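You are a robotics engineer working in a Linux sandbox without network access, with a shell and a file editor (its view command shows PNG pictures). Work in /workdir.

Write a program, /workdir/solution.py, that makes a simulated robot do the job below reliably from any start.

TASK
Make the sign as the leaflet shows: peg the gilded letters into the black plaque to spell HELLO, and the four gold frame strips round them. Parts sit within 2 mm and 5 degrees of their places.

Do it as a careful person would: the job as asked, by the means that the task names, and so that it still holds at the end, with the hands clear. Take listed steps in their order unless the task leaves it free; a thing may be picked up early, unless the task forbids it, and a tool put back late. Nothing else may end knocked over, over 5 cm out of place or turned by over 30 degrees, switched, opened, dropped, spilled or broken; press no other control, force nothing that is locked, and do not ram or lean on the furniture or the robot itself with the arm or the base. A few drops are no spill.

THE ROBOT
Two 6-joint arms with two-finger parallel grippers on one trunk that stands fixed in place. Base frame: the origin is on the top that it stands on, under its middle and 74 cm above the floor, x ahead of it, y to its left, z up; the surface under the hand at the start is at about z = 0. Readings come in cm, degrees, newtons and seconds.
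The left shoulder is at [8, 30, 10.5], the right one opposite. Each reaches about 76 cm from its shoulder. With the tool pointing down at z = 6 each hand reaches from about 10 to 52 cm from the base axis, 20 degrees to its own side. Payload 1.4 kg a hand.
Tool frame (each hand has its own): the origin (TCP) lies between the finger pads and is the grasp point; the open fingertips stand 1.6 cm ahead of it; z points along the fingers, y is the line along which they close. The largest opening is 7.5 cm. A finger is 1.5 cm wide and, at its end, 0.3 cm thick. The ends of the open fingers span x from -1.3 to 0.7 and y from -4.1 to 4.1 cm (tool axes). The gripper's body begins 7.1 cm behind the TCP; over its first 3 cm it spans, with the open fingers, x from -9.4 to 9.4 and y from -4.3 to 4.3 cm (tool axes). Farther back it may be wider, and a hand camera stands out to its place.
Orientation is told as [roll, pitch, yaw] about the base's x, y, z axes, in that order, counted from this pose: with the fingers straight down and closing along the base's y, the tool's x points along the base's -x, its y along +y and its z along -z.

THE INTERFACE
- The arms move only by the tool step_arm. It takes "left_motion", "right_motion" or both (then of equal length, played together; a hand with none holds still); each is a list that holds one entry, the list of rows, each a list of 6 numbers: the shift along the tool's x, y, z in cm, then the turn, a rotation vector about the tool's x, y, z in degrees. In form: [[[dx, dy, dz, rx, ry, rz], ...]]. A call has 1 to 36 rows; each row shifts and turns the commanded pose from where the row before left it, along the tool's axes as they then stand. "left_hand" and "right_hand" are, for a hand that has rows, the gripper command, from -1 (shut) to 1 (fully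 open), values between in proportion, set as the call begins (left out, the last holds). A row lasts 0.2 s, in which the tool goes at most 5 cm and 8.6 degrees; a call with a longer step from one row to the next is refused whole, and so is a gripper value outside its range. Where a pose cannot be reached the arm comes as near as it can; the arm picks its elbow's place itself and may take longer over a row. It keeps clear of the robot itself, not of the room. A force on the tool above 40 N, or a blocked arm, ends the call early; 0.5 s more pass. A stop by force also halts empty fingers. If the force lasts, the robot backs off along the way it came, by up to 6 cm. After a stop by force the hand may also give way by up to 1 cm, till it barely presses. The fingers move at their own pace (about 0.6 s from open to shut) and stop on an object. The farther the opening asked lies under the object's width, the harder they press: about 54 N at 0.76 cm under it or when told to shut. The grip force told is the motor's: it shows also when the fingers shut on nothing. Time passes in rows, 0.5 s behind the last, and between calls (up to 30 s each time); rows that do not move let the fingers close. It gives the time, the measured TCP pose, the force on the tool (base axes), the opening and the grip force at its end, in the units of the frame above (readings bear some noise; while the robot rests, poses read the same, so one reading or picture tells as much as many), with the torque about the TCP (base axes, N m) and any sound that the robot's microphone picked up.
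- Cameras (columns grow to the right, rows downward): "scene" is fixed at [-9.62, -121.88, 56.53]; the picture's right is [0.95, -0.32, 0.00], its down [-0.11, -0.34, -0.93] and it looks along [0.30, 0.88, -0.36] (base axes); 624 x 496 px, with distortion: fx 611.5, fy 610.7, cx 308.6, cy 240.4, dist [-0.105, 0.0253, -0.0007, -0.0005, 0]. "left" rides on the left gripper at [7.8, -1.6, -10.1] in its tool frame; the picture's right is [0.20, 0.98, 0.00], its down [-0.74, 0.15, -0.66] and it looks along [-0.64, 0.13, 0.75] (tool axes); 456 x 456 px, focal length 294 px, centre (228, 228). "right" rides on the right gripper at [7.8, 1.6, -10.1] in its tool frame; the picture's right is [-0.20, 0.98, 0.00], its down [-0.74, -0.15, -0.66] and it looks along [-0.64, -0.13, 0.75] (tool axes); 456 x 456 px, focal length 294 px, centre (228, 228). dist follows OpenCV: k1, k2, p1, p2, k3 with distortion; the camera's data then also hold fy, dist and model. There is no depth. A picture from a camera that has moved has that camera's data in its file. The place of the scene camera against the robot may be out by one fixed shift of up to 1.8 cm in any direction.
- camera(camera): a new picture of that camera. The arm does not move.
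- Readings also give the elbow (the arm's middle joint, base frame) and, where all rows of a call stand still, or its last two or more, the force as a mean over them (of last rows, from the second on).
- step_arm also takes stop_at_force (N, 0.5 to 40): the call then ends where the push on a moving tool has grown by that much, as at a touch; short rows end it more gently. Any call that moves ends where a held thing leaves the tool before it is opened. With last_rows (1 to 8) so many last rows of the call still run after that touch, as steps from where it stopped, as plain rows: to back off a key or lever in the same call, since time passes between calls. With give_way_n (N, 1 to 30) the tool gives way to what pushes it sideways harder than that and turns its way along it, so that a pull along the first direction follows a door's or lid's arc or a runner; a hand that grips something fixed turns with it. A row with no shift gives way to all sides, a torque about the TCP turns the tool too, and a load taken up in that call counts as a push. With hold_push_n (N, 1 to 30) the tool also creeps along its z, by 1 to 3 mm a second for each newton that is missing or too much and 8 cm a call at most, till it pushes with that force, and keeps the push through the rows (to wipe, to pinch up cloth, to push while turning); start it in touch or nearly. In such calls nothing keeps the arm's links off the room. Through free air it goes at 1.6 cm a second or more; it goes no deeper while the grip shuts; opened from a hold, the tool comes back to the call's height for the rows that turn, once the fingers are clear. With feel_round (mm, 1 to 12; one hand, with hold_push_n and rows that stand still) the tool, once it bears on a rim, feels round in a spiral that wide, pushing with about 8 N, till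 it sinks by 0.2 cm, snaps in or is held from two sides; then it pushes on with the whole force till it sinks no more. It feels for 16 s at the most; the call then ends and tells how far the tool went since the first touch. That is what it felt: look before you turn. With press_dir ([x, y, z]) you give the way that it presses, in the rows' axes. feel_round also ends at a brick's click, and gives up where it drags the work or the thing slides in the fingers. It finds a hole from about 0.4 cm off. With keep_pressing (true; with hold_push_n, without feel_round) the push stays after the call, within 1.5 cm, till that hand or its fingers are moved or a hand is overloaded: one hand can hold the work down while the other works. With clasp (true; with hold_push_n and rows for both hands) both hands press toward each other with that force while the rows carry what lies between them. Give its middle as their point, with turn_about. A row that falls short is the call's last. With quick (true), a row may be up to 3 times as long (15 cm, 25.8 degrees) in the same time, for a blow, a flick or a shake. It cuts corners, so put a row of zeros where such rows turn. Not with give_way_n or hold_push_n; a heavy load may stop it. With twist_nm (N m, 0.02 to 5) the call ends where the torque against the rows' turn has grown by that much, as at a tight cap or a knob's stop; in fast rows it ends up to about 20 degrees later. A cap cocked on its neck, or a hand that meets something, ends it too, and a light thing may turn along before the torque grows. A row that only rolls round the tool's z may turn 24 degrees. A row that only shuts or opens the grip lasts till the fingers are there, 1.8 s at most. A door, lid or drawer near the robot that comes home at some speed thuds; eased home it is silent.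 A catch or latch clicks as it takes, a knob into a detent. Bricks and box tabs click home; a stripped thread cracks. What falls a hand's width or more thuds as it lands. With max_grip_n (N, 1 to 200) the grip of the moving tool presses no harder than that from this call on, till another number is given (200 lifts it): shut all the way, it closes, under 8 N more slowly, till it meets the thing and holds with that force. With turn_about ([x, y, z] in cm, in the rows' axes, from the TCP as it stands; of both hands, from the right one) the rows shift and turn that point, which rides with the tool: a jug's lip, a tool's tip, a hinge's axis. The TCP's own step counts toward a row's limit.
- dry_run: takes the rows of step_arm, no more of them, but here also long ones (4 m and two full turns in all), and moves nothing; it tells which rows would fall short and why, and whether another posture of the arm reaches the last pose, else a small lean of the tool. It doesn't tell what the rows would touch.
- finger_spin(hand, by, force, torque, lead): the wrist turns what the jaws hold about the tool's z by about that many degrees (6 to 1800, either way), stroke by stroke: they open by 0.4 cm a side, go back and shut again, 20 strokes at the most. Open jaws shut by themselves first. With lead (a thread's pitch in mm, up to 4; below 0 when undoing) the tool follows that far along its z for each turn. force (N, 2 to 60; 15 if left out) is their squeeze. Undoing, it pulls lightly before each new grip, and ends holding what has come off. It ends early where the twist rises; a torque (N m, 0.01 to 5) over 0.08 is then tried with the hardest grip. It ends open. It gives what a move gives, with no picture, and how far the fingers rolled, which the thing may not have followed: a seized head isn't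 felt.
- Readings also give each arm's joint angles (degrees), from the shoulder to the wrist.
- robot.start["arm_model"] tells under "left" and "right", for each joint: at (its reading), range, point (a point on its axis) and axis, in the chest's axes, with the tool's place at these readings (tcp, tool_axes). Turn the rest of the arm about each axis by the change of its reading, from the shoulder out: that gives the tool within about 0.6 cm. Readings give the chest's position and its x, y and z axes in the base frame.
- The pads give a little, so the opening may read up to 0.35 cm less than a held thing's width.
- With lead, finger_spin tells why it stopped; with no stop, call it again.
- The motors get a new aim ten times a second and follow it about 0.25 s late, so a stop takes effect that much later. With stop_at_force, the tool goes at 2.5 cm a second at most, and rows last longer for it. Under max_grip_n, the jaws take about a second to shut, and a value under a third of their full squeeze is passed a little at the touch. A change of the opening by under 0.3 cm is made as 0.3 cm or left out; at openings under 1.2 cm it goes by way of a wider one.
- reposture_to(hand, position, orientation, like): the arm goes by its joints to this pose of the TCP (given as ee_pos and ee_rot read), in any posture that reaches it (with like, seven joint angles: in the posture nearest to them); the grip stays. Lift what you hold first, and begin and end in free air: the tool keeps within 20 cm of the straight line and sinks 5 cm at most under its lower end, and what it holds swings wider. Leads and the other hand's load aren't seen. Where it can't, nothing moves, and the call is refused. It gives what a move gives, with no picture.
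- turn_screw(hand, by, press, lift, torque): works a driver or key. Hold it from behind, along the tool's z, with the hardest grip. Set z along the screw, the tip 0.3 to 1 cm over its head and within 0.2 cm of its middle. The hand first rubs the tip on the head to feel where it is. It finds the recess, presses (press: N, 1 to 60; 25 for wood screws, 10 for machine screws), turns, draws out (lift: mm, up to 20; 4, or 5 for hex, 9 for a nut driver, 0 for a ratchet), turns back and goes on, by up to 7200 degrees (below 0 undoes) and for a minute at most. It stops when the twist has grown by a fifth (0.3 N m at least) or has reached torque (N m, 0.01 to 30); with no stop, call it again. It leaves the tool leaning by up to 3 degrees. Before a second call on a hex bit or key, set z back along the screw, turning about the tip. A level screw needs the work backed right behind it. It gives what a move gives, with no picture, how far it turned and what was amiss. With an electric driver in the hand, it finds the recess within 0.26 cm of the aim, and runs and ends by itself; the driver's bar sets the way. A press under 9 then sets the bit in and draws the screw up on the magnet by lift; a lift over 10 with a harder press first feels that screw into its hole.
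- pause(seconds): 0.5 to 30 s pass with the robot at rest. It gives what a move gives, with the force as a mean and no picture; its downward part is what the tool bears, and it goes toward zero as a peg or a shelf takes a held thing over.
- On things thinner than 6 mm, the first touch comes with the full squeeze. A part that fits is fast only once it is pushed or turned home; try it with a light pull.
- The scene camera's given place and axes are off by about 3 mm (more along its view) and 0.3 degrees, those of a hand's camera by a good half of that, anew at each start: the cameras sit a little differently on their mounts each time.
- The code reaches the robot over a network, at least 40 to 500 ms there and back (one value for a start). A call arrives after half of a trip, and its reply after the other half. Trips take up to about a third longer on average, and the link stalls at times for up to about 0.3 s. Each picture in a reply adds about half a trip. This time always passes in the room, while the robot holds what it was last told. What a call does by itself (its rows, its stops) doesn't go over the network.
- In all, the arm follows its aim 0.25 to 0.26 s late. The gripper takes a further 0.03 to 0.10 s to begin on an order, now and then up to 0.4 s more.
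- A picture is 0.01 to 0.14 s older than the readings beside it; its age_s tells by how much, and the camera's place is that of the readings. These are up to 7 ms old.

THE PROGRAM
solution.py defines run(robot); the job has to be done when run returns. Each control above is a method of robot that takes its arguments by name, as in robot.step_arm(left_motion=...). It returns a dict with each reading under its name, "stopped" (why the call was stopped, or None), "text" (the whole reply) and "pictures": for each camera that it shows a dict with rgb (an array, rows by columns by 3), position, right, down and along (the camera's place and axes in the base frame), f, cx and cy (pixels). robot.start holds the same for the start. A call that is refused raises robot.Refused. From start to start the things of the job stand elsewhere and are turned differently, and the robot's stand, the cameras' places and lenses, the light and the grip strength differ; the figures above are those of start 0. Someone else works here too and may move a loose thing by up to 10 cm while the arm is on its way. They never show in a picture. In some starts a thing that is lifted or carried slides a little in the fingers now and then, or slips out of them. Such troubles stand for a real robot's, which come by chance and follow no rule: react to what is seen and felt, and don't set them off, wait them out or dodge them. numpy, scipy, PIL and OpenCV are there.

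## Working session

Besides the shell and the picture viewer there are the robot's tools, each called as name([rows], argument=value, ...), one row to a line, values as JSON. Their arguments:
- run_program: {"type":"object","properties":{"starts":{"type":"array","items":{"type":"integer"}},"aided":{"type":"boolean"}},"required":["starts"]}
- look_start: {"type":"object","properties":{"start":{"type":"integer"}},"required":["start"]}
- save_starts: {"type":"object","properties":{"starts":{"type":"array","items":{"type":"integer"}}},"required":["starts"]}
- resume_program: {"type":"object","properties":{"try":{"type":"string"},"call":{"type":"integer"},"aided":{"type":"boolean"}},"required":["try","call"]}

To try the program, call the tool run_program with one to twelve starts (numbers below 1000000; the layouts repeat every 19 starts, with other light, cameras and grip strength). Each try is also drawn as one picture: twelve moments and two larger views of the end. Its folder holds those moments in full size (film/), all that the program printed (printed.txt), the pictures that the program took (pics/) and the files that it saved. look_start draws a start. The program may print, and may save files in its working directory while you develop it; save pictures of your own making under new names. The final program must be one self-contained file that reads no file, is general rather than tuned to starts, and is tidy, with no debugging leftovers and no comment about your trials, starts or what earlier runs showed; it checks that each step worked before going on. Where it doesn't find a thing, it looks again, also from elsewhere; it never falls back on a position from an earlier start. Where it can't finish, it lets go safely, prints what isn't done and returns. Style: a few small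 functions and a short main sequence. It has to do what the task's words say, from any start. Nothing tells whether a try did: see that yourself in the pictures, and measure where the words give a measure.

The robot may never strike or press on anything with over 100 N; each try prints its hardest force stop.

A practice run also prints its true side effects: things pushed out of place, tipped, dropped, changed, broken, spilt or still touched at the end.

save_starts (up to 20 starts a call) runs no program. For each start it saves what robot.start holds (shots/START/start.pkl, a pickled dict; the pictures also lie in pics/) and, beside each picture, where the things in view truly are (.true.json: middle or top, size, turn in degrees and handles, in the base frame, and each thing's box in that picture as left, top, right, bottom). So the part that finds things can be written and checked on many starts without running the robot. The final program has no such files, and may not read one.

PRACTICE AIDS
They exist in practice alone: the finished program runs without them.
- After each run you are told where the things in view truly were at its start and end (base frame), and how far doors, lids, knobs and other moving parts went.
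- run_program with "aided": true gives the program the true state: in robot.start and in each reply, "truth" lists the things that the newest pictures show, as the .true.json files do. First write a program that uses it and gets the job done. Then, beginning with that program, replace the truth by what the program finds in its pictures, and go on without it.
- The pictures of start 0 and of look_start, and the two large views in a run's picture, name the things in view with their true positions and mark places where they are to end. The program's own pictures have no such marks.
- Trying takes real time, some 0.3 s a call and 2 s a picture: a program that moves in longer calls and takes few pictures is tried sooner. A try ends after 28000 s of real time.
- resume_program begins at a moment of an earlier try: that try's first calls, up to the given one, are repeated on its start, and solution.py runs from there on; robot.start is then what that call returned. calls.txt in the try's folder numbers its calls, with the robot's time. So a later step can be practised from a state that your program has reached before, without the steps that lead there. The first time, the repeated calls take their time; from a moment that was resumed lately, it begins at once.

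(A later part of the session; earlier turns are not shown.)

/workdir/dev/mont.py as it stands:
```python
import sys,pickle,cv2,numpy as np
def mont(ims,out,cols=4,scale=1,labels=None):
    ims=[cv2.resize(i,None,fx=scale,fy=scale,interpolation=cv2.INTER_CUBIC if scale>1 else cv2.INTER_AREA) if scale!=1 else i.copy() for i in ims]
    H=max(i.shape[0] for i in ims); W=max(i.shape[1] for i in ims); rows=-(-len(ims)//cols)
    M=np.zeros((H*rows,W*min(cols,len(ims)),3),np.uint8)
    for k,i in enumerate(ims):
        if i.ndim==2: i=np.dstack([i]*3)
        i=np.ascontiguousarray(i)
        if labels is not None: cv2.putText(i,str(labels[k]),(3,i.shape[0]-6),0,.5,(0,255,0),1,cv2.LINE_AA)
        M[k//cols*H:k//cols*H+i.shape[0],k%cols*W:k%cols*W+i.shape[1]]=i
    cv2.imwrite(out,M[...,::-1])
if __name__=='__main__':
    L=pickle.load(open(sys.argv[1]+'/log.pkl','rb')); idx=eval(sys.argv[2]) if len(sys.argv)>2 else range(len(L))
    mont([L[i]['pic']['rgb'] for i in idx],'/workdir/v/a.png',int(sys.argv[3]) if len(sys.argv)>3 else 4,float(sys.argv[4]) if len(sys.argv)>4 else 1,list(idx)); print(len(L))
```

```bash
cd /workdir && cat src/d*.py; cat dev/lib.py
```

```text
# ------------------------------------------------------------------------------------------ vision


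def ramp(value, low, high):
    return np.clip((value - low) / (high - low), 0, 1).astype(np.float32)


def colour_ratios(rgb):
    """log(red / green) and log(green / blue) of each pixel."""
    return -np.diff(np.log(cv2.GaussianBlur(rgb.astype(np.float32), (0, 0), 0.8) + 8), axis=2)


def white_point(rgb):
    """The colour ratios of the grey table and walls."""
    ratios = colour_ratios(rgb)
    grey = (np.abs(ratios) < (0.17, 0.27)).all(2) & (rgb[..., 1] > 70) & (rgb.max(2) < 250)
    return np.median(ratios[grey], 0)


def lookup(image, pixels):
    """The image's values at an array of pixel positions."""
    where = pixels.reshape(-1, pixels.shape[-2], 2).astype(np.float32)
    values = cv2.remap(image, where, None, cv2.INTER_LINEAR, borderMode=cv2.BORDER_REPLICATE)
    return values.reshape(pixels.shape[:-1] + image.shape[2:])


class View:
    """A hand-camera picture, with where its camera stood and what each pixel looks like."""

    def __init__(self, picture, camera, tool, width, white):
        self.rgb, self.camera, self.tool = picture["rgb"], camera, tool
        self.focal, self.centre = picture["f"], np.array([picture["cx"], picture["cy"]]) - 0.5
        self.image = self.rgb.astype(np.float32)
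        red, yellow = np.moveaxis(colour_ratios(self.rgb) - white, 2, 0)
        gilt = yellow - 1.5 * red
        self.maps = {"magenta": ramp(red - yellow, 0.25, 0.75) * ramp(red, 0.1, 0.2),
                     "gold": ramp(gilt, 0.12, 0.3) * ramp(yellow, 0.25, 0.4),
                     "peg": ramp(red, 0.1, 0.2) * ramp(-gilt, -0.04, 0.04) * ramp(yellow - red, -0.45, -0.2),
                     "black": ramp(-red, -0.12, -0.04) * ramp(-self.image[..., 1], -115, -85)}
        self.glare = ramp(self.image.min(2), 215, 235) * ramp(self.image.max(2), 245, 252)
        self.free = np.zeros(self.rgb.shape[:2], np.float32)
        self.free[3:335, 3:-3] = 1
        self.paint(self.free, apply(tool, finger_hulls(width)), 0, 3)

    def votes(self, colour):
        """What each pixel says for or against a part of that colour; glare says little."""
        return (np.maximum(self.maps[colour], 0.3 * self.glare) - 0.4) * self.free

    def project(self, points):
        local = (np.asarray(points, float) - self.camera[:3, 3]) @ self.camera[:3, :3]
        return local[..., :2] / np.maximum(local[..., 2:], 0.5) * self.focal + self.centre

    def rays(self, pixels):
        flat = (np.asarray(pixels, float) - self.centre) / self.focal
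        return unit(np.concatenate([flat, np.ones_like(flat[..., :1])], -1)) @ self.camera[:3, :3].T

    def on_level(self, pixels, height):
        """Where the pixels' rays meet a level plane."""
        rays = self.rays(pixels)
        return self.camera[:3, 3] + rays * (height - self.camera[2, 3]) / np.minimum(rays[..., 2:], -0.05)

    def paint(self, image, hulls, value, margin=0):
        """Fills the outline of each convex set of points, as far as it lies ahead of the camera."""
        for hull in hulls:
            depths = (hull - self.camera[:3, 3]) @ self.camera[:3, 2] - 1
            ahead, behind = depths > 0, depths <= 0
            shares = depths[ahead, None] / (depths[ahead, None] - depths[behind])
            cuts = hull[ahead, None] + shares[..., None] * (hull[behind] - hull[ahead, None])
            hull = np.vstack([hull[ahead], cuts.reshape(-1, 3)])
            if len(hull):
                outline = cv2.convexHull(np.round(self.project(hull) * 16).astype(np.int32))
                cv2.fillConvexPoly(image, outline, value, cv2.LINE_8, 4)
                if margin:
                    cv2.polylines(image, [outline], True, value, 2 * margin, cv2.LINE_8, 4)
        return image

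    def without(self, hulls, margin=3):
        """The same view with these convex things masked out."""
        view = copy.copy(self)
        view.free = self.paint(self.free.copy(), hulls, 0, margin)
        return view


def visible_edges(shape, T, view):
    """Edge samples in sight: place, pixel, pixel normal, and the step in the part's colour across them."""
    point, tangent, left, right = np.moveaxis(shape.edges, 1, 0)
    eye = at(inv(T), view.camera[:3, 3])
    sight = unit(eye - point)
    facing = np.stack([(left * sight).sum(1), (right * sight).sum(1)], 1)
    creased = (left * right).sum(1) < 0.8
    keep = (facing.max(1) > 0) & (creased | (facing.min(1) < 0)) & (np.abs((tangent * sight).sum(1)) < 0.97)
    for prism in shape.body + shape.dowels:
        keep &= ~prism.hides(point, eye)
    place = apply(T, point)
    pixel = view.project(place)
    keep &= lookup(view.free, pixel) > 0.99
    along = unit(view.project(apply(T, point + 0.01 * tangent)) - pixel)
    step = np.diff(ramp(facing, 0.05, 0.3), axis=1)[:, 0] * (point[:, 2] > -1e-6)
    return place[keep], pixel[keep], (along[:, ::-1] * (-1, 1))[keep], step[keep]


def edge_offsets(view, colour, pixel, normal, step, spread):
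    """How far off along its normal each edge shows, how clearly, and how the brightness steps across it.

    A wide spread searches the part's colour map, a narrow one the picture itself.
    """
    offsets = np.arange(-np.ceil(2.5 * spread) - 1.5, np.ceil(2.5 * spread) + 2, 1.0 if spread > 2 else 0.5)
    line = pixel[:, None] + offsets[:, None] * normal[:, None]
    beside = (normal[:, ::-1] * (-1, 1))[:, None]
    if spread > 2:
        strength = np.maximum(np.gradient(lookup(view.maps[colour], line), axis=1) * step[:, None], 0) * 3
        contrast = 0 * strength
    else:
        profile = np.mean([lookup(view.image, line + k * beside) for k in (-1.5, 0, 1.5)], 0)
        change, both = profile[:, 3:] - profile[:, :-3], profile[:, 3:] + profile[:, :-3]
        strength = np.maximum(norm(change, axis=2) - 3, 0) / (25 + 0.25 * profile.mean((1, 2))[:, None])
        contrast = (change ** 3 / (both + 10)).sum(2) / ((change ** 2).sum(2) + 1)
        offsets, line = offsets[1:-2] + 0.25, line[:, 1:-2]
    strength = strength * lookup(view.free, line)
    padded = np.pad(strength, ((0, 0), (1, 1)), constant_values=np.inf)
    peaks = (strength > padded[:, :-2]) & (strength >= padded[:, 2:])
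    merit = np.where(peaks, np.tanh(strength), 0) * np.exp(-0.5 * (offsets / spread) ** 2)
    rows, best = np.arange(len(pixel)), np.clip(merit.argmax(1), 1, len(offsets) - 2)
    before, top, after = (strength[rows, best + k] for k in (-1, 0, 1))
    fraction = np.clip(0.5 * (after - before) / np.maximum(2 * top - before - after, 1e-6), -0.5, 0.5)
    return offsets[best] + fraction * (offsets[1] - offsets[0]), merit.max(1), contrast[rows, best]


SWELL = 1.2  # Blur makes the bright side of an edge swell by this many pixels times the contrast.
FINE, WIDE = (2, 2, 1.5, 1.2, 1, 1), (6, 4, 3, 2, 1.5, 1.2, 1, 1)
Fit = collections.namedtuple("Fit", "pose clarity evidence showing samples")


def fit_pose(shape, T, views, spreads=WIDE, frame=None, slack=(3, 3, 3, 40, 40, 40), drift=1):
    """Moves a model onto its edges in the views, each of which may be off by `drift` pixels against the others.

    `slack` is how far the pose may be expected to be off, along and about the axes of `frame`.
    """
    frame = shift(at(T, shape.middle)) if frame is None else frame
    start, views, total = T, [copy.copy(view) for view in views], np.zeros(6 + 2 * len(views))
    prior = np.diag(np.r_[slack, [drift if len(views) > 1 else 1e-3] * 2 * len(views)] ** -2.0)
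    for spread in spreads:
        matrix, vector, merits = prior.copy(), -prior @ total, [np.zeros(1)]
        for k, view in enumerate(views):
            place, pixel, normal, step = visible_edges(shape, T, view)
            if len(place) < 6:
                continue
            offset, merit, contrast = edge_offsets(view, shape.colour, pixel, normal, step, spread)
            offset = offset + SWELL * contrast
            moved = apply(frame @ twist(np.eye(6) * 1e-3) @ inv(frame), place)
            slope = np.zeros((len(total), len(place)))
            slope[:6], slope[6 + 2 * k:8 + 2 * k] = ((view.project(moved) - pixel) * normal).sum(2) * 1e3, normal.T
            weighted = slope * merit / spread ** 2
            matrix, vector = matrix + weighted @ slope.T, vector + weighted @ offset
            merits.append(merit)
        change = np.linalg.solve(matrix, vector)
        total = np.r_[untwist(twist(change[:6]) @ twist(total[:6])), total[6:] + change[6:]]
        T = frame @ twist(total[:6]) @ inv(frame) @ start
        for view, pixels in zip(views, change[6:].reshape(-1, 2)):
            view.centre = view.centre + pixels
    merits, (agreement, showing) = np.concatenate(merits), colour_match(shape, T, views)
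    return Fit(T, merits.mean(), (merits - 0.25).sum() / 10 + agreement, showing, len(merits))


def best_shift(shape, T, view, shifts):
    """The pose, shifted so that the model's edges lie on the strongest edges of the picture."""
    place, _, normal, _ = visible_edges(shape, T, view)
    if len(place) == 0:
        return T
    pixels = view.project(place + shifts[:, None])
    steps = norm(lookup(view.image, pixels + normal) - lookup(view.image, pixels - normal), axis=2)
    return shift(shifts[np.tanh(steps / 30).sum(1).argmax()]) @ T


def sure(fit, margin=0):
    """Whether to trust a fit. Gilding mirrors other colours and shade dulls edges, so either cue may be weak."""
    clear = fit.clarity > 0.3 + margin and 2 * fit.clarity + fit.showing > 1.15 + 3 * margin
    return clear or fit.clarity > 0.17 + margin / 2 and fit.showing > 0.95


def colour_match(shape, T, views):
    """How far the colours bear a pose out, in square cm, and the share of the body that shows its colour."""
    score = seen = expected = 0.0
    for view in views:
        body, pegs = ([apply(T, prism.corners) for prism in prisms] for prisms in (shape.body, shape.dowels))
        eye = at(inv(T), view.camera[:3, 3])
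        labels = np.zeros(view.free.shape, np.uint8)
        for hulls, label in [(pegs, 2), (body, 1)][::1 if eye[2] > 0 else -1]:
            view.paint(labels, hulls, label)
        labels[view.free < 1] = 0
        own = view.votes(shape.colour)[labels == 1]
        wood = np.minimum(view.maps["peg"][labels == 2], 1 - view.maps[shape.colour][labels == 2])
        score += (own.sum() + 2 * (wood - 0.5).sum()) * (norm(eye - shape.middle) / view.focal) ** 2
        seen, expected = seen + (own + 0.4).sum(), expected + (1 - 0.5 * view.glare[labels == 1]).sum()
    return score, seen / max(expected, 150)


def rough_scores(shape, poses, views, maps):
    """For many poses at once, the votes of the pixels that the part would cover."""
    total = 0
    for view, votes in zip(views, maps):
        local = (inv(view.camera) @ poses).astype(np.float32)
        x, y, z = np.moveaxis(local[:, :3, :3] @ shape.patches.T + local[:, :3, 3:], 1, 0)
        facing = np.maximum(unit(inv(local)[:, :3, 3]).astype(np.float32) @ shape.areas.T, 0)
        pixels = np.stack([x, y], -1) * (view.focal / np.maximum(z[..., None], 0.5)) + view.centre.astype(np.float32)
        total = total + (lookup(votes, pixels) * facing).sum(1)
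    return total


def search(shape, poses, views, keep, axes):
    """The best few unlike poses that trial and error makes of these, turning them about the given axes."""
    maps = [cv2.GaussianBlur(view.votes(shape.colour), (0, 0), 2) for view in views]
    spread = np.r_[0.3, 0.3, 0.3, np.multiply(axes, 45 / shape.length)]
    for count, step in ((12, 1), (6, 0.7), (3, 0.5), (2, 0.35), (2, 0.25), (1, 0)):
        poses = poses[np.argsort(-rough_scores(shape, poses, views, maps))[:60 * keep]]
        poses = poses[unlike(shape, poses, count * keep)]
        moves = RANDOM.normal(0, step, (len(poses), 24, 6)) * spread
        moves[:, 0] = 0
        if step:
            poses = (poses[:, None] @ twist(moves)).reshape(-1, 4, 4)
    return poses


def unlike(shape, poses, count):
    """The places in the list of the first poses that are not turned much like an earlier one."""
    chosen, fresh = [], np.ones(len(poses), bool)
    while fresh.any() and len(chosen) < count:
        chosen.append(fresh.argmax())
        for twin in shape.twins:
            fresh &= (poses[:, :3, :3] * (poses[chosen[-1]] @ twin)[:3, :3]).sum((1, 2)) < 2.75
    return chosen


import glob,pickle,sys,time
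sys.path.insert(0,'/workdir/dev')
exec(compile(''.join(open(f).read() for f in sorted(glob.glob('/workdir/src/*.py'))),'sol','exec'))
from mont import mont
np.set_printoptions(precision=2,suppress=True,linewidth=250)
def overlay(view,items,scale=3,half=55,centre=None):
    sh,T=items[0]; c=view.project(at(T,sh.middle) if centre is None else centre).round().astype(int); c=np.clip(c,half,455-half)
    im=cv2.resize(np.clip((view.rgb/255.)**.75*280,0,255).astype(np.uint8)[c[1]-half:c[1]+half,c[0]-half:c[0]+half],None,fx=scale,fy=scale,interpolation=cv2.INTER_CUBIC)
    for sh,T in items:
        for p in visible_edges(sh,T,view)[1]:
            cv2.circle(im,tuple((((p-c+half+.5)*scale-.5)*4).round().astype(int)),3,(0,255,0),-1,cv2.LINE_AA,2)
    return im

def log(*a): print(*a)
def records(d):
    f=open(d+'/rec.pkl','rb'); out=[]
    while True:
        try: out.append(pickle.load(f))
        except EOFError: return out
def decoded(r):
    return dict(r,pictures={c:dict(p,rgb=cv2.imdecode(p['rgb'],1)) for c,p in r['pictures'].items()})
class Diverged(BaseException): pass
class Replay:
    class Refused(Exception): pass
    def __init__(s,d,stop=10**9): s.R=records(d); s.start=decoded(s.R[0][2]); s.k=0; s.stop=stop; s.last=s.start
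    def __getattr__(s,name):
        def call(**kw):
            s.k+=1
            if s.k>=min(len(s.R),s.stop) or s.R[s.k][0]!=name: raise Diverged(s.k)
            r=s.R[s.k][2]
            if 'refused' in r: raise s.Refused(r['refused'])
            s.last=decoded(r); return s.last
        return call
def unplain(x):
    if isinstance(x,tuple) and x[0]=='view':
        v=View.__new__(View); v.__dict__.update(x[1]); return v
    return [unplain(y) for y in x] if isinstance(x,list) else x
def kept(f): return unplain(pickle.load(open(f,'rb')))
def dataset(d):
    R=records(d)
    def mk(x):
        if isinstance(x,tuple) and x[0]=='view':
            x=x[1]; v=View(decoded(R[x['call']][2])['pictures'][x['arm']],x['camera'],x['tool'],x['width'],x['white']); v.arm=x['arm']; return v
        return [mk(y) for y in x] if isinstance(x,list) else x
    S,out,truth=mk(pickle.load(open(d+'/views.pkl','rb')))
    return S,out,truth,pickle.load(open(d+'/cal.pkl','rb'))[2]
def bright(v): return np.clip((v.rgb/255.)**.75*280,0,255).astype(np.uint8)
def true_frame(truth,P):
    t=[t for t in truth if 'plaque' in t['name']][0]
    return P@inv(pose(rot(t['yaw']*Z),(*t['centre'][:2],2.4)))
def snap(*a): pass
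def checkpoint(*a): pass
_h=open('/workdir/dev/hook.py').read(); exec(_h[_h.index('def restore'):_h.index('def resumed')])
def rundir(s): return glob.glob(f"/workdir/runs/{s.replace('_','_start')}"+('' if '_' in s else '*'))[0]
def cell_at(d,call): return restore(None,f'{rundir(d)}/cp_{call}.pkl')
def views_of(d,cell,calls,first=0):
    out={}; calls=set(calls); cell=copy.deepcopy(cell); k=first
    for a in cell.arms: a.load=None
    for name,kw,r in records(rundir(d))[1:]:
        if 'refused' in r: continue
        k+=1
        if name=='camera':
            if k in calls:
                a=cell.arms[kw['camera']=='right']; t=a.tool(); out[k]=View(decoded(r)['pictures'][a.name],t@a.camera(),t,a.width,a.white); out[k].arm=a.name
        else: cell.arms['right_motion' in kw].read(r)
    return out
```

```bash
cd /workdir && grep -n "" runs/042_start130/log.txt | sed -n '/ 35[0-9] /,$p' | cut -c1-220 | head -120; ls runs/042_start130/snap | awk -F_ '$1>=368 && $1<=450' | tr '\n' ' '
```

```text
0368_hand0.jpg 0399_inspect0.jpg 0399_inspect1.jpg 0399_inspect2.jpg 0399_inspect3.jpg 0399_inspect4.jpg 0399_inspect5.jpg 0399_inspect6.jpg 0399_inspect7.jpg 0399_inspect8.jpg 0399_inspect9.jpg 0404_sight.jpg 0406_sight.jpg 0411_hand0.jpg 0415_sign.jpg 0416_sign.jpg 0417_hand0.jpg 0417_hand1.jpg 0417_sign.jpg 0419_sign.jpg 0420_hand0.jpg 0420_hand1.jpg 0420_sign.jpg 0422_sign.jpg 0423_hand0.jpg 0423_hand1.jpg 0423_sign.jpg 0425_sign.jpg 0426_hand0.jpg 0426_hand1.jpg 0426_sign.jpg 0428_sign.jpg 0429_hand0.jpg 0429_hand1.jpg 0429_sign.jpg 0431_sign.jpg 0432_hand0.jpg 0432_hand1.jpg 0432_sign.jpg 0439_sign.jpg 0441_sign.jpg 0443_seated0.jpg 0443_seated1.jpg 0443_seated2.jpg 0443_sign.jpg 0445_sign.jpg 0447_seated0.jpg 0447_seated1.jpg 0447_seated2.jpg 0447_seated3.jpg 0447_seated4.jpg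 0447_sign.jpg 
```

```bash
cd /workdir && awk '{print}' runs/042_start130/log.txt | cut -c1-230 | awk '($1+0>=350 || $2+0>=350)' | head -90; cat dev/sn.py; python dev/sn.py 042_130 399
```

```text
[145 367] inspect long strip [ 39.58  -0.43   2.08   0.44  -0.35 -90.35] 89 [('lo', 84)] 0.81 0.83
[152 388] inspect short strip [ 28.2  -18.52   1.89   0.15  -2.82 179.49] 43 [('sh', 35)] 0.72 0.79
[158 404] inspect short strip [  24.45  -32.9     1.93    0.47    0.97 -167.36] 46 [('sh', 38)] 0.67 0.84
[158 404] chosen H right 23.6 [ -2.19   0.     1.24   0.   120.     0.  ] 5 part [ 43.94 -27.76   1.31  -8.6   35.76   8.58]
[163 415] sight [ 0.04 -0.02 -0.03 -0.05  0.2   0.09] 0.7 0.91
[165 417] sight [-0.03 -0.11 -0.04  0.19 -0.21 -0.02] 0.74 0.94
[167 421] gripped 5 4.9 56.0 [-0.03  0.    0.01 -0.1   0.24 -0.31] [1.8, 0.1, 3.9]
[170 424]   in hand [-0.   -0.01 -0.06 -0.08 -1.15 -0.03] 0.74 0.95
[170 424] handover left [   1.92    0.      1.87   -0.   -150.     -0.  ] 5 [ 33.95   1.15  14.05 -37.83 -17.38  49.36] 0.5562358249578563
[170 424] == checkpoint hand
[172 429]   in hand [ 0.01 -0.01 -0.04 -0.09 -1.56  0.18] 0.78 0.96
[176 436] sight [-0.04 -0.12  0.02 -0.33  0.89 -1.31] 0.73 0.91
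[178 438] sight [ 0.01  0.02 -0.03 -0.16  0.27 -0.24] 0.7 0.9
[182 445] gripped 5 4.86 56.0 [ 0.05 -0.11 -0.01  0.2  -0.27  0.4 ] [5.1, -0.8, 1.6]
[187 454]   in hand [ 0.02  0.04 -0.03 -0.03  0.78 -0.13] 0.66 0.94
[187 454] == checkpoint peg
[190 460]   sign [-0.02 -0.    0.05  0.06  0.02 -0.04] 0.85 113 0.7 [0.84, 0.85, 0.85, 0.84, 0.83] 
[190 460]   in hand [ 0.01 -0.01 -0.01  0.04  0.53  0.14] 0.72 0.99
[192 462]   sign [-0.06 -0.08  0.05  0.03  0.01 -0.27] 0.85 112 0.7 [0.85, 0.85, 0.85, 0.85, 0.83] 
[192 462]   in hand [-0.01 -0.    0.02  0.05  0.33  0.05] 0.75 1.0
[192 462] line up [ 0.07 -0.12 -0.05  0.07 -0.12 -0.05] [-0.2, 0.3, 0.6]
[194 465]   sign [-0.06 -0.06  0.06  0.03 -0.   -0.25] 0.84 111 0.7 [0.84, 0.84, 0.84, 0.83, 0.75] 
[194 465]   in hand [ 0.   -0.    0.    0.04  0.04  0.04] 0.74 1.0
[194 465] line up [ 0.07 -0.02  0.    0.08 -0.01  0.01] [0.0, 0.7, 1.4]
[195 468]   at [-0.06  0.09  0.02 -0.06  0.09 -0.01] [0.4, 2.3, 5.6]
[196 469]   stopped: stopped in row 5 (left hand): the force on the tool changed by as much as was asked; the commanded pose now lies on the row's line, as far along as the tool got
[196 469]   pushed [-0.15  0.1   0.03 -0.15  0.1  -0.04] [-0.9, 8.1, 4.9]
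[201 476]   sign [ 0.1  -0.01  0.08  0.01 -0.02  0.03] 0.82 121 0.7 [0.81, 0.82, 0.82, 0.82, 0.79] 
[203 480]   sign [ 0.   -0.04  0.01  0.03 -0.1  -0.09] 0.7 90 0.7 [0.53, 0.7, 0.7, 0.68, 0.6] 
[203 480] seated H [-0. -0.] 0.70 1.00; [0.01 0.01] 0.70 1.00; [0.39 0.45] 0.50 0.96; flip 2.1
[203 480] == checkpoint E
[203 480] chosen E left 9.0 [   0.      1.95    1.78  127.28 -127.28    0.  ] 3.6 part [  38.67   32.43    2.18  -23.7   -14.66 -167.48]
[208 490] sight [-0.14 -0.03  0.04 -0.01  0.05  0.13] 0.57 0.94
[210 492] sight [-0.03 -0.03 -0.03 -0.04  0.44 -0.23] 0.58 0.95
[214 498] gripped 3.6 3.5 56.3 [ 0.   -0.1   0.02  0.17  0.27 -0.1 ] [-2.9, -0.4, 0.9]
[217 501]   in hand [ 0.13 -0.05 -0.1   0.02  0.67  1.05] 0.6 0.93
[217 501] == checkpoint peg
[220 508]   sign [-0.14  0.03 -0.01  0.04 -0.09 -0.19] 0.73 129 0.7 [0.73, 0.73, 0.73, 0.73, 0.64] 
[220 508]   in hand [ 0.   -0.01 -0.1   0.07 -1.16  0.17] 0.47 0.99
[222 511]   sign [-0.03  0.04 -0.03 -0.11 -0.05 -0.09] 0.71 117 0.7 [0.71, 0.71, 0.71, 0.71, 0.64] 
[222 511]   in hand [-0.03  0.04  0.14  0.07  0.44 -0.29] 0.47 1.0
[222 511] line up [ 0.01 -0.11 -0.13  0.01 -0.11 -0.09] [-0.1, 0.0, 1.4]
[224 514]   sign [-0.1  -0.   -0.   -0.07 -0.05 -0.19] 0.72 118 0.7 [0.72, 0.72, 0.72, 0.72, 0.69] 
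[224 514]   in hand [-0.01  0.02  0.02  0.02  0.01 -0.19] 0.47 1.0
[224 514] line up [-0.06 -0.01  0.04 -0.06 -0.    0.05] [-0.2, -0.2, 1.3]
[225 516]   stopped: stopped in row 4 (left hand): the force on the tool changed by as much as was asked; the commanded pose now lies on the row's line, as far along as the tool got
[225 516]   at [-0.17 -0.1   0.8  -0.16 -0.09  0.82] [-3.3, 3.6, -0.3]
[226 534]   felt: ['the left tool went since the first touch: [0.05, -0.03, -0.02]']
[226 534]   at [-0.11 -0.14  0.71 -0.11 -0.13  0.88] [0.5, 1.4, 9.6]
[227 541]   stopped: stopped in row 1 (left hand): it sank and bears again, or is held from two sides; the commanded pose is now the measured one
[227 541]   felt: ['the left tool went since the first touch: [0.18, -0.19, -0.77]']
[227 541]   at [ 0.08 -0.    0.03  0.05 -0.02  0.22] [0.9, 0.8, 3.0]
[228 542]   stopped: stopped in row 5 (left hand): the force on the tool changed by as much as was asked; the commanded pose now lies on the row's line, as far along as the tool got
[228 542]   pushed [ 0.07 -0.03  0.02  0.05 -0.05  0.21] [-2.7, 4.5, -0.2]
[233 549]   sign [-0.07  0.1   0.05  0.09  0.03 -0.06] 0.72 148 0.7 [0.71, 0.71, 0.72, 0.71, 0.71] 
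[235 553]   sign [-0.02  0.15  0.09  0.39  0.    0.18] 0.64 76 0.7 [0.63, 0.64, 0.64, 0.64, 0.63] 
[235 553] seated E [ 0.   -0.02] 0.53 0.98; [ 0.01 -0.01] 0.53 0.98; [0.3  0.48] 0.31 0.92; flip 2.7
[235 553] == checkpoint L
[235 553] chosen L left 11.2 [  -1.25    0.5     1.78  127.28 -127.28    0.  ] 1.1 part [ 25.72  39.76   1.    11.05 -12.59  15.02]
[240 567] sight [ 0.07  0.06 -0.03 -0.05 -0.26 -0.01] 0.73 0.93
[242 569] sight [-0.02 -0.04  0.01 -0.   -0.04 -0.14] 0.75 0.94
[244 573] gripped 1.1 0.99 55.5 [-0.14 -0.06  0.04  0.02  0.21 -0.15] [-1.3, -2.5, 0.4]
[247 576]   in hand [ 0.12  0.03 -0.03  0.04 -0.08  0.18] 0.84 0.94
[247 576] == checkpoint peg
[250 583]   sign [ 0.01  0.07 -0.06  0.16  0.08  0.06] 0.63 126 0.7 [0.63, 0.64, 0.63, 0.57, 0.57] 
[250 583]   in hand [ 0.02  0.   -0.02  0.02  0.18 -0.22] 0.56 1.0
[252 586]   sign [-0.04  0.   -0.03  0.08  0.12 -0.06] 0.62 112 0.7 [0.62, 0.62, 0.62, 0.58, 0.58] 
[252 586]   in hand [-0.    0.   -0.    0.01 -0.27 -0.1 ] 0.61 1.0
[252 586] line up [-0.03  0.08  0.04 -0.02  0.09 -0.  ] [-0.1, 0.1, 1.2]
[254 589]   sign [-0.02  0.02 -0.03  0.05  0.14 -0.02] 0.61 111 0.7 [0.62, 0.62, 0.61, 0.57, 0.58] 
[254 589]   in hand [ 0.    0.   -0.    0.01 -0.06 -0.05] 0.59 1.0
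[254 589] line up [-0.07  0.03 -0.05 -0.06  0.03 -0.06] [-1.1, 0.9, 1.3]
[255 592]   at [-0.05 -0.08  0.04 -0.04 -0.08  0.05] [3.2, -2.6, 9.7]
[256 594]   pushed [-0.   -0.21 -0.13 -0.   -0.21 -0.1 ] [2.2, -0.7, 21.2]
[261 600]   sign [-0.04 -0.01  0.02  0.09 -0.05 -0.02] 0.64 150 0.7 [0.64, 0.64, 0.64, 0.63, 0.57] 
[263 605]   sign [-0.18  0.06  0.06  0.4   0.42 -0.15] 0.66 73 0.7 [0.65, 0.66, 0.66, 0.66, 0.66] 
[263 605] seated L [-0.02  0.01] 0.62 1.00; [0.   0.02] 0.63 1.00; [0.32 0.28] 0.52 0.97; flip 10.2
[263 605] == checkpoint L
[263 605] chosen L right 5.3 [  -1.25    0.5     1.78  127.28 -127.28    0.  ] 1.1 part [13.69 17.78  0.89 16.1  -6.78 68.08]
[269 622] sight [ 0.09 -0.17  0.03  0.71  0.3  -0.01] 0.83 0.92
[271 624] sight [-0.1  -0.02 -0.01  0.52  0.03  0.02] 0.82 0.93
[273 628] gripped 1.1 0.99 56.0 [-0.03  0.    0.03 -0.18 -0.15  0.23] [1.5, 1.5, 5.3]
[276 631]   in hand [-0.1  -0.01 -0.02  0.02  0.37 -0.13] 0.79 0.93
[276 631] == checkpoint peg
[279 640]   sign [ 0.04 -0.11 -0.02 -0.29 -0.23 -0.44] 0.66 118 0.7 [0.66, 0.66, 0.66, 0.65, 0.5] 
[279 640]   in hand [-0.04 -0.01  0.06 -0.    0.06  0.04] 0.61 0.99
[281 643]   sign [-0.02 -0.04 -0.09 -0.18 -0.2  -0.24] 0.64 106 0.7 [0.64, 0.64, 0.64, 0.51, 0.5] 
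[281 643]   in hand [-0.02 -0.01  0.02  0.05 -0.2   0.03] 0.66 0.99
[281 643] line up [0.06 0.07 0.08 0.01 0.04 0.06] [-0.7, 0.7, 2.1]
[283 646]   sign [-0.03 -0.03 -0.09 -0.24 -0.22 -0.18] 0.64 107 0.7 [0.65, 0.65, 0.64, 0.52, 0.5] 
import sys,glob,cv2
sys.path.insert(0,'/workdir/dev')
from mont import mont
d=glob.glob(f'/workdir/runs/{sys.argv[1]}*')[0] if '_' not in sys.argv[1] else glob.glob(f"/workdir/runs/{sys.argv[1].replace('_','_start')}")[0]
fs=[f for a in sys.argv[2:] for f in sorted(glob.glob(f"{d}/snap/{int(a.rstrip('abcdefghijklmnopqrstuvwxyz')):04d}_{a.lstrip('0123456789')}*"))]
mont([cv2.imread(f)[...,::-1] for f in fs],'/workdir/v/a.png',4 if len(fs)>6 else 3 if len(fs)!=4 else 2)
```

View /workdir/v/a.png

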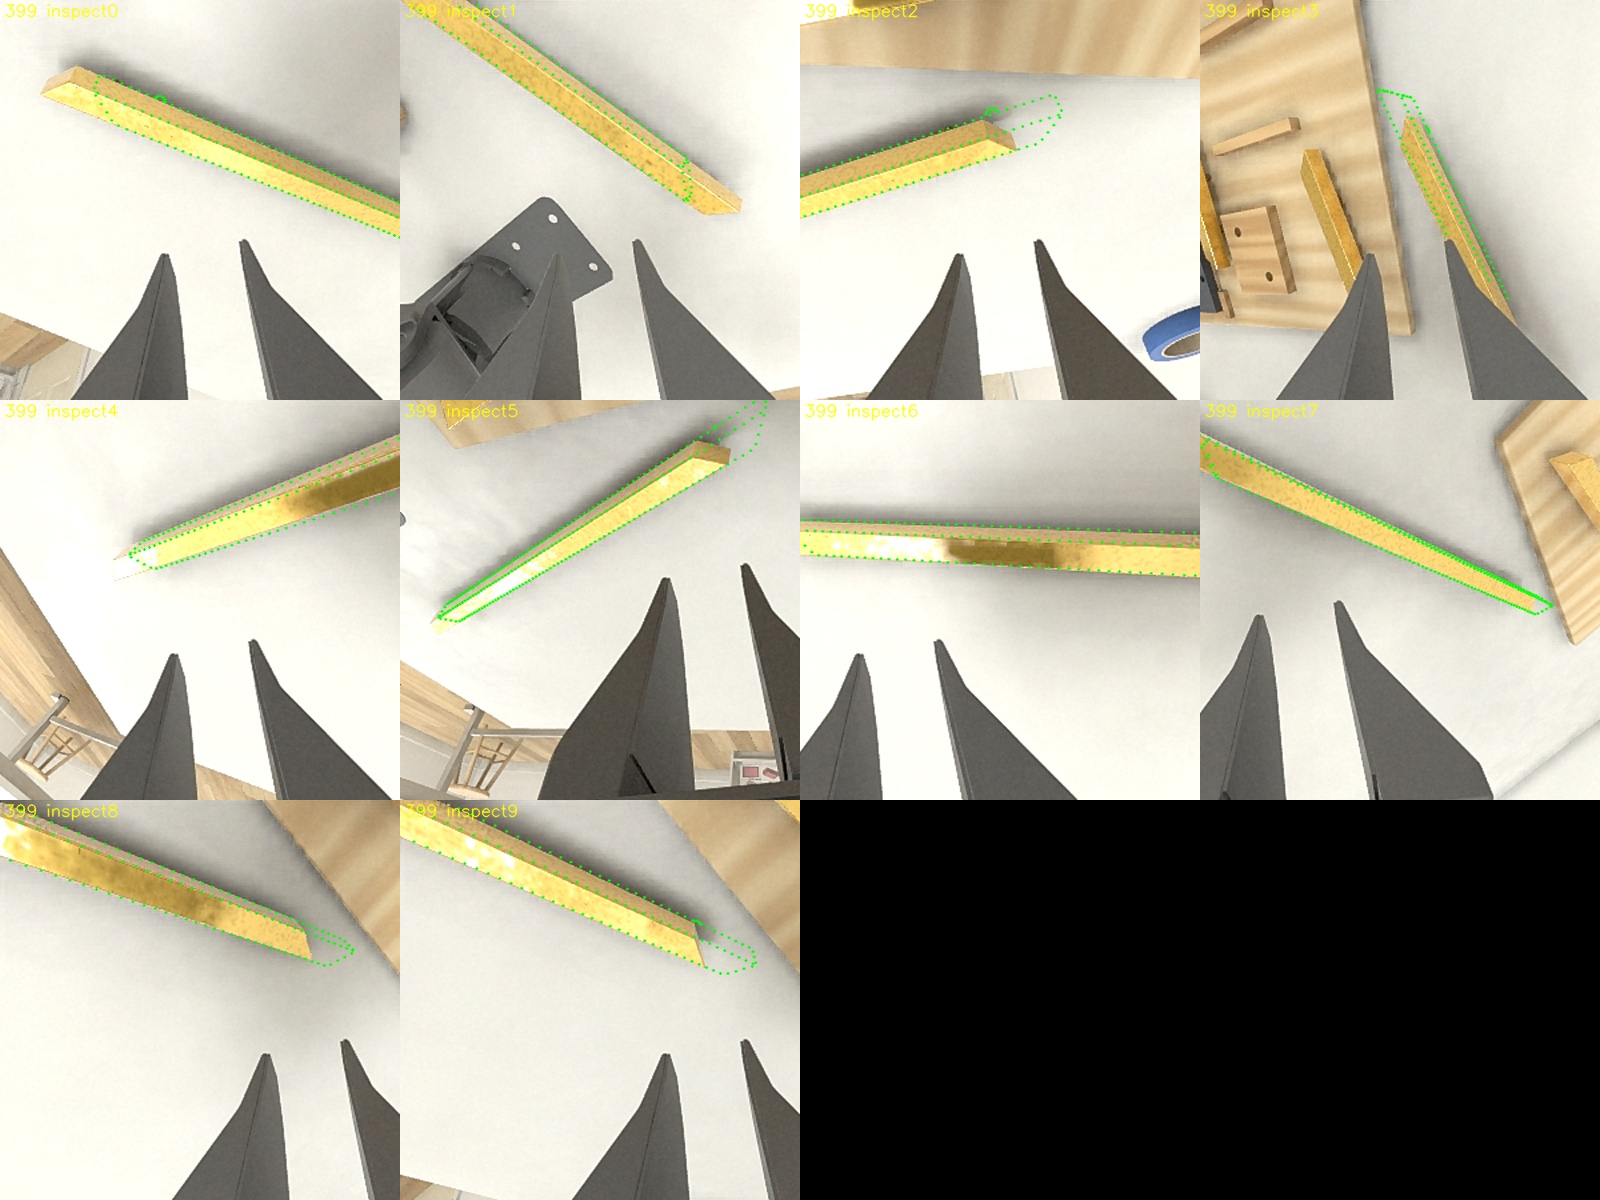

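```bash
cd /workdir && awk '{c=$1; sub(/\[/,"",c); if (c+0>=356 && c+0<=520) print}' runs/042_start130/log.txt | cut -c1-210 | head -100; ls runs/042_start130/ | tr '\n' ' '; cat dev/t57.py; cat dev/hook.py
```

```text
[356 762]   sign [-0.01 -0.11  0.    0.13  0.06  0.03] 0.75 41 0.7 [0.74, 0.75, 0.75, 0.73, 0.71] 
[356 762] seated long strip [-0.01 -0.02] 0.72 0.91; [-0.   -0.01] 0.72 0.91; [ 1.02 -0.07] 0.35 0.81; flip 0.9
[356 762] == checkpoint long strip
[356 762] chosen long strip right 24.1 [  0.13   0.     1.18 178.46   0.   -23.49] 1.2 part [ 39.58  -0.43   2.08   0.44  -0.35 -90.35]
[361 771] sight [ 0.02  0.02  0.01  0.   -0.01 -0.16] 0.63 0.8
[363 773] sight [-0.15  0.01  0.01 -0.02  0.01  0.21] 0.62 0.8
[365 776] gripped 1.2 1.1 56.0 [-0.03  0.02  0.    0.29 -0.07  0.12] [3.9, 2.7, 7.1]
[368 780]   in hand [ 0.01 -0.01  0.   -0.   -0.07 -0.05] 0.49 0.83
[368 780] == checkpoint relay
[371 790]   stopped: stopped in row 8 (right hand): the force on the tool changed by as much as was asked; the commanded pose now lies on the row's line, as far along as the tool got
[371 790]   laid [  16.01  -43.92    0.74    0.21    0.38 -160.34] [-0.8, 0.5, 2.8]
[387 824] inspect long strip [ 17.22 -43.38   0.8    0.8    0.06  19.87] 79 [('lo', 77)] 0.67 0.72
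[391 834] inspect long strip [  16.88  -43.5     0.65   -0.23    1.66 -160.12] 105 [('lo', 103)] 0.67 0.67
[399 848] inspect long strip [ 18.21 -43.04   0.63   1.03   0.4   19.68] 155 [('lo', 150)] 0.63 0.63
[399 848] chosen long strip right 4.0 [  0.     0.     2.05   0.   180.     0.  ] 1.2 part [ 18.21 -43.04   0.63   1.03   0.4   19.68]
[404 862] sight [-0.01  0.04 -0.   -0.13 -0.07 -0.17] 0.73 0.82
[406 864] sight [-0.01  0.03 -0.   -0.15 -0.09  0.24] 0.73 0.82
[408 867] gripped 1.2 1.1 56.2 [ 0.04 -0.02 -0.02  0.16  0.02  0.19] [1.5, -1.8, 4.0]
[411 870]   in hand [-0.   -0.03 -0.01 -0.    0.16 -0.12] 0.77 0.86
[411 870] == checkpoint peg
[415 881]   sign [ 0.07 -0.11  0.01  0.05 -0.03 -0.17] 0.61 27 0.3 [0.61, 0.61, 0.61] 
[416 881]   sign [ 0.04 -0.18  0.05 -0.14  0.01 -0.37] 0.64 31 0.7 [0.64, 0.64, 0.64, 0.64, 0.63] 
[417 881]   sign [ 0.08 -0.11  0.01  0.03 -0.07 -0.19] 0.6 27 0 [0.6] 
[417 881]   sign [ 0.08 -0.11  0.01  0.03 -0.07 -0.19] 0.6 27 0.35 [0.6, 0.6, 0.6] 
[417 881]   in hand [ 1.26 -0.01 -0.04  0.14 -0.36  0.07] 0.69 0.75
[419 886]   sign [-0.07 -0.06  0.02 -0.01 -0.04 -0.11] 0.64 29 0.7 [0.63, 0.64, 0.64, 0.64, 0.64] 
[420 886]   sign [ 0.12 -0.12  0.01 -0.01 -0.09 -0.09] 0.58 19 0 [0.58] 
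[420 886]   sign [ 0.13 -0.12  0.   -0.01 -0.09 -0.09] 0.58 18 0.35 [0.55, 0.58, 0.58] 
[420 886]   in hand [ 0.05 -0.    0.08  0.22 -0.61 -0.16] 0.71 0.81
[420 886] line up [-0.02 -0.32 -0.15 -0.02 -0.3   0.08] [1.0, 1.1, 1.0]
[422 890]   sign [-0.02 -0.09 -0.04  0.05 -0.06 -0.15] 0.64 29 0.7 [0.64, 0.64, 0.64, 0.65, 0.64] 
[423 890]   sign [ 0.12 -0.12 -0.    0.05 -0.07 -0.02] 0.57 15 0 [0.57] 
[423 890]   sign [ 0.12 -0.12 -0.    0.05 -0.07 -0.02] 0.57 15 0.35 [0.57, 0.57, 0.57] 
[423 890]   in hand [ 1.05  0.01 -0.03  0.25  0.41  0.23] 0.73 0.81
[423 890] line up [-1.03  0.02  0.33 -1.03 -0.12  0.1 ] [-0.1, 1.0, 1.4]
[425 894]   sign [-0.07 -0.07 -0.02 -0.05  0.   -0.23] 0.65 25 0.7 [0.64, 0.64, 0.65, 0.64, 0.64] 
[426 894]   sign [ 0.11 -0.11 -0.   -0.03 -0.07 -0.11] 0.53 12 0 [0.53] 
[426 894]   sign [ 0.12 -0.11 -0.   -0.03 -0.08 -0.11] 0.53 12 0.35 [0.53, 0.53, 0.53] 
[426 894]   in hand [ 0.    0.01 -0.04  0.23  0.02  0.  ] 0.71 0.82
[426 894] line up [-0.09 -0.15  0.05 -0.09 -0.05  0.1 ] [0.1, 0.0, 1.5]
[428 898]   sign [-0.02 -0.1  -0.03  0.01 -0.02 -0.22] 0.64 23 0.7 [0.63, 0.63, 0.64, 0.64, 0.64] 
[429 898]   sign [ 0.11 -0.11  0.   -0.03 -0.07 -0.15] 0.54 14 0 [0.54] 
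[429 898]   sign [ 0.11 -0.11  0.   -0.03 -0.07 -0.15] 0.54 14 0.35 [0.54, 0.54, 0.54] 
[429 898]   in hand [1.05 0.   0.   0.2  0.01 0.01] 0.72 0.82
[429 898] line up [-1.02 -0.01 -0.04 -1.02 -0.05  0.03] [0.3, -0.2, 1.9]
[431 901]   sign [-0.01 -0.06 -0.08 -0.02  0.01 -0.32] 0.64 23 0.7 [0.62, 0.63, 0.64, 0.64, 0.32] 
[432 901]   sign [ 0.13 -0.11 -0.03  0.12 -0.14 -0.16] 0.55 12 0 [0.55] 
[432 901]   sign [ 0.13 -0.11 -0.03  0.12 -0.14 -0.16] 0.55 12 0.35 [0.55, 0.55, 0.55] 
[432 901]   in hand [ 0.    0.01 -0.03  0.21 -0.1  -0.04] 0.74 0.9
[432 901]   at [-1.16 -0.02 -0.02 -1.16 -0.04  0.02] [-0.9, -2.3, 3.5]
[434 908]   stopped: stopped in row 5 (right hand): the force on the tool changed by as much as was asked; the commanded pose now lies on the row's line, as far along as the tool got
[434 908]   pushed [-1.12 -0.07 -0.14 -1.12 -0.13 -0.04] [-2.2, -3.3, 0.9]
[439 914]   sign [ 0.04 -0.08  0.01  0.06  0.06 -0.35] 0.68 38 0.7 [0.67, 0.68, 0.68, 0.68, 0.68] 
[441 918]   sign [ 0.06 -0.15 -0.02 -0.1   0.07 -0.25] 0.71 12 0.7 [0.71, 0.71, 0.71, 0.71, 0.71] 
[443 922]   sign [ 0.01 -0.   -0.02  0.2  -0.06 -0.11] 0.73 10 0.7 [0.72, 0.72, 0.73, 0.72, 0.72] 
[443 922] seated long strip [-0.03  0.01] 0.80 0.89; [-0.03  0.01] 0.80 0.89; [0.81 0.61] 0.30 0.78; flip -0.2
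[445 930]   sign [-0.08 -0.22 -0.02 -0.17  0.   -0.44] 0.66 40 0.7 [0.65, 0.65, 0.66, 0.66, 0.66] 
[447 934]   sign [-0.09  0.05  0.02  0.14  0.17  0.14] 0.66 15 0.7 [0.65, 0.66, 0.66, 0.66, 0.65] 
[447 934] seated long strip [-0.    0.01] 0.70 0.86; [0.   0.01] 0.70 0.86; [0.51 0.55] 0.21 0.75; flip -0.2
[447 934] SETBACK the long strip is not home 
[465 987] inspect long strip [ 19.12  -0.28   2.33   0.64  -0.82 -90.7 ] 111 [('lo', 105)] 0.72 0.86
[465 987] == checkpoint long strip
[465 987] chosen long strip right -173.1 [  0.     0.     2.05 180.    -0.     0.  ] 1.2 part [ 19.12  -0.28   2.33   0.64  -0.82 -90.7 ]
[471 1003] sight [-0.07  0.05 -0.    0.04 -0.16  0.32] 0.75 0.86
[473 1006] sight [ 0.04  0.01 -0.    0.   -0.18 -0.06] 0.72 0.84
[475 1009] gripped 1.2 1.1 56.5 [-0.01  0.02  0.01  0.    0.22 -0.1 ] [-1.2, -3.7, 1.8]
[476 1009]   sign [-0.04 -0.1  -0.01 -0.09  0.03 -0.25] 0.69 34 0.7 [0.65, 0.69, 0.69, 0.69, 0.68] 
[478 1012]   sign [-0.01 -0.07  0.02  0.   -0.02 -0.24] 0.64 32 0.7 [0.65, 0.64, 0.64, 0.64, 0.63] 
[481 1016]   in hand [-0.   -0.02  0.    0.01 -0.1  -0.01] 0.78 0.87
[481 1016] == checkpoint relay
[481 1016] SETBACK there is no free spot on the table 
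[483 1018] == checkpoint long strip
[483 1018] == checkpoint relay
[483 1018] SETBACK there is no free spot on the table 
[485 1021] == checkpoint long strip
[485 1021] == checkpoint relay
[489 1036]   stopped: stopped in row 8 (right hand): the force on the tool changed by as much as was asked; the commanded pose now lies on the row's line, as far along as the tool got
[489 1036]   laid [ 16.11 -43.82   0.71   0.36  -0.21  20.2 ] [1.0, -0.5, 2.8]
[509 1078] inspect long strip [ 16.14 -43.75   0.76   0.36  -0.14  20.26] 96 [('lo', 90)] 0.71 0.76
[509 1078] chosen long strip right 10.6 [ -0.28   0.     1.74   0.   165.     0.  ] 1.2 part [ 16.14 -43.75   0.76   0.36  -0.14  20.26]
[514 1092] sight [-0.01 -0.13 -0.   -0.09  0.03 -0.34] 0.69 0.8
[516 1094] sight [-0.02  0.04 -0.   -0.07  0.02  0.34] 0.69 0.8
[518 1098] gripped 1.2 1.1 55.9 [-0.06 -0.05  0.1  -0.1  -0.05  0.26] [-3.7, 1.9, 4.9]
calls.txt cp_170.pkl cp_187.pkl cp_203.pkl cp_217.pkl cp_235.pkl cp_247.pkl cp_263.pkl cp_276.pkl cp_292.pkl cp_304.pkl cp_318.pkl cp_333.pkl cp_356.pkl cp_368.pkl cp_411.pkl cp_465.pkl cp_481.pkl cp_483.pkl cp_485.pkl cp_521.pkl cp_550.pkl cp_562.pkl cp_58.pkl cp_589.pkl cp_601.pkl cp_622.pkl film film.png log.txt pics printed.txt rec.pkl snap solution.py exec(open('/workdir/dev/lib.py').read())
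import os
rng=np.random.default_rng(int(os.environ.get('SEED',0)))
for tag in sys.argv[1:]:
    cp,items=pickle.load(open(f'/workdir/v/insp_{tag}.pkl','rb')); c=cell_at(tag,cp); t0=time.time(); leads_=[]
    for _,call,name,x,score,vs in items:
        views=[View(p,cam,tool,7.5,c.arms[a=='right'].white) for p,cam,tool,a in vs]
        T0=twist(x); sh=SHAPES[name]; mid=at(T0,sh.patches.mean(0))
        yaw=np.degrees(np.arctan2(T0[1,0],T0[0,0]))+rng.normal(0,2 if 'short' in name else .7) if 'strip' in name else 0
        T=pose(rot(yaw*Z),np.r_[mid[:2]+rng.normal(0,.5,2),2])
        (s,n,f),*o=recognise(c,[name] if 'strip' in name else 'HELO',T,views)
        same=n==name and min(norm(rotvec(inv(f.pose@tw)@T0)) for tw in sh.twins)<15
        lead=(s-o[0][0])/len(views); leads_.append(round(float(lead),1))
        if not same or s<score-4 or lead<(.7 if 'strip' in name else 2): print(tag,call,name,score,'->',n,round(s),same,untwist(f.pose).round(1),[(a[:2],round(b)) for b,a,_ in o[:2]],round(f.clarity,2),round(f.showing,2),len(views),flush=True)
    print(tag,len(items),'min lead',min(leads_),round((time.time()-t0)/len(items),1),'s each',flush=True)


# ---- development only
import pickle, time, traceback, os, glob
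np.set_printoptions(precision=2, suppress=True, linewidth=190)
_LOG = open('log.txt', 'w')
_T = [0.0, 0]
RESUME = None
def log(*a): print(f'[{_T[1]} {_T[0]:.0f}]', *a, file=_LOG, flush=True)
def snap(tag, view, shape, T, centre=None):
    os.makedirs('snap', exist_ok=True)
    half = 80 if shape.length < 8 else 150
    c = np.clip(view.project(at(T, shape.middle) if centre is None else centre).round().astype(int), half, 455 - half); k = 200 / half
    im = np.clip((view.rgb / 255.) ** .7 * 280, 0, 255).astype(np.uint8)[c[1] - half:c[1] + half, c[0] - half:c[0] + half]
    im = cv2.resize(im, (400, 400), interpolation=cv2.INTER_CUBIC)
    for p in visible_edges(shape, T, view)[1]:
        cv2.circle(im, tuple((((p - c + half + .5) * k - .5) * 4).round().astype(int)), 3, (0, 255, 0), -1, cv2.LINE_AA, 2)
    cv2.putText(im, f'{_T[1]} {tag}', (4, 16), 0, .55, (255, 255, 0), 1, cv2.LINE_AA)
    cv2.imwrite(f'snap/{_T[1]:04d}_{tag}.jpg', im[..., ::-1])
def checkpoint(cell, tag):
    log('== checkpoint', tag)
    arms = [{k: v for k, v in a.__dict__.items() if k not in ('robot', 'load')} | {'load': cell.parts.index(a.load) if a.load else None} for a in cell.arms]
    parts = [{k: v for k, v in p.__dict__.items() if k != 'shape'} for p in cell.parts]
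    rest = {k: v for k, v in cell.__dict__.items() if k not in ('arms', 'parts', 'in_work')}
    pickle.dump((arms, parts, rest), open(f'cp_{_T[1]}.pkl', 'wb'))
def restore(robot, file):
    arms, parts, rest = pickle.load(open(file, 'rb'))
    cell = Cell.__new__(Cell); cell.__dict__.update(rest); cell.setbacks = collections.Counter(); cell.parts, cell.arms = [], []
    for p in parts:
        cell.parts.append(Part(p['name'], p['pose'])); cell.parts[-1].__dict__.update(p)
    for a in arms:
        arm = Arm.__new__(Arm); arm.__dict__.update(a); arm.robot = robot; arm.load = None if a['load'] is None else cell.parts[a['load']]; cell.arms.append(arm)
    cell.in_work = next((a.load for a in cell.arms if a.load), None)
    return cell
def resumed(robot):
    if RESUME and robot.start["t"] > 1:
        _T[1] = RESUME[1]
        return restore(robot, f'/workdir/runs/{RESUME[0]}/cp_{RESUME[1]}.pkl')
class Recorder:
    def __init__(s, robot):
        s.robot, s.start, s.Refused = robot, robot.start, robot.Refused
        s.file = open('rec.pkl', 'wb'); s.put('start', {}, robot.start); s.last = robot.start
    def put(s, name, kw, reply):
        reply = dict(reply)
        reply['pictures'] = {c: dict(p, rgb=cv2.imencode('.png', p['rgb'])[1]) for c, p in (reply.get('pictures') or {}).items()}
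        pickle.dump((name, kw, reply), s.file); s.file.flush()
    def __getattr__(s, name):
        def call(**kw):
            try: reply = getattr(s.robot, name)(**kw)
            except s.Refused as e:
                s.put(name, kw, {'refused': str(e)}); log('REFUSED', name, e); raise
            s.put(name, kw, reply); _T[0] = reply.get('t', _T[0]); _T[1] += 1; s.last = reply
            if reply.get('stopped'): log('  stopped:', reply['stopped'])
            if 'feel_round' in kw: log('  felt:', [l for l in reply['text'].split('\n') if 'first touch' in l or 'feel' in l][:2])
            return reply
        return call
_run = run
def run(robot):
    t = time.process_time()
    robot = Recorder(robot); cell = resumed(robot)
    if cell: Cell.__init__ = lambda self, robot: self.__dict__.update(cell.__dict__)
    try: _run(robot)
    except Exception:
        log(traceback.format_exc()); print(traceback.format_exc()[-700:])
    log('cpu', round(time.process_time() - t))
```

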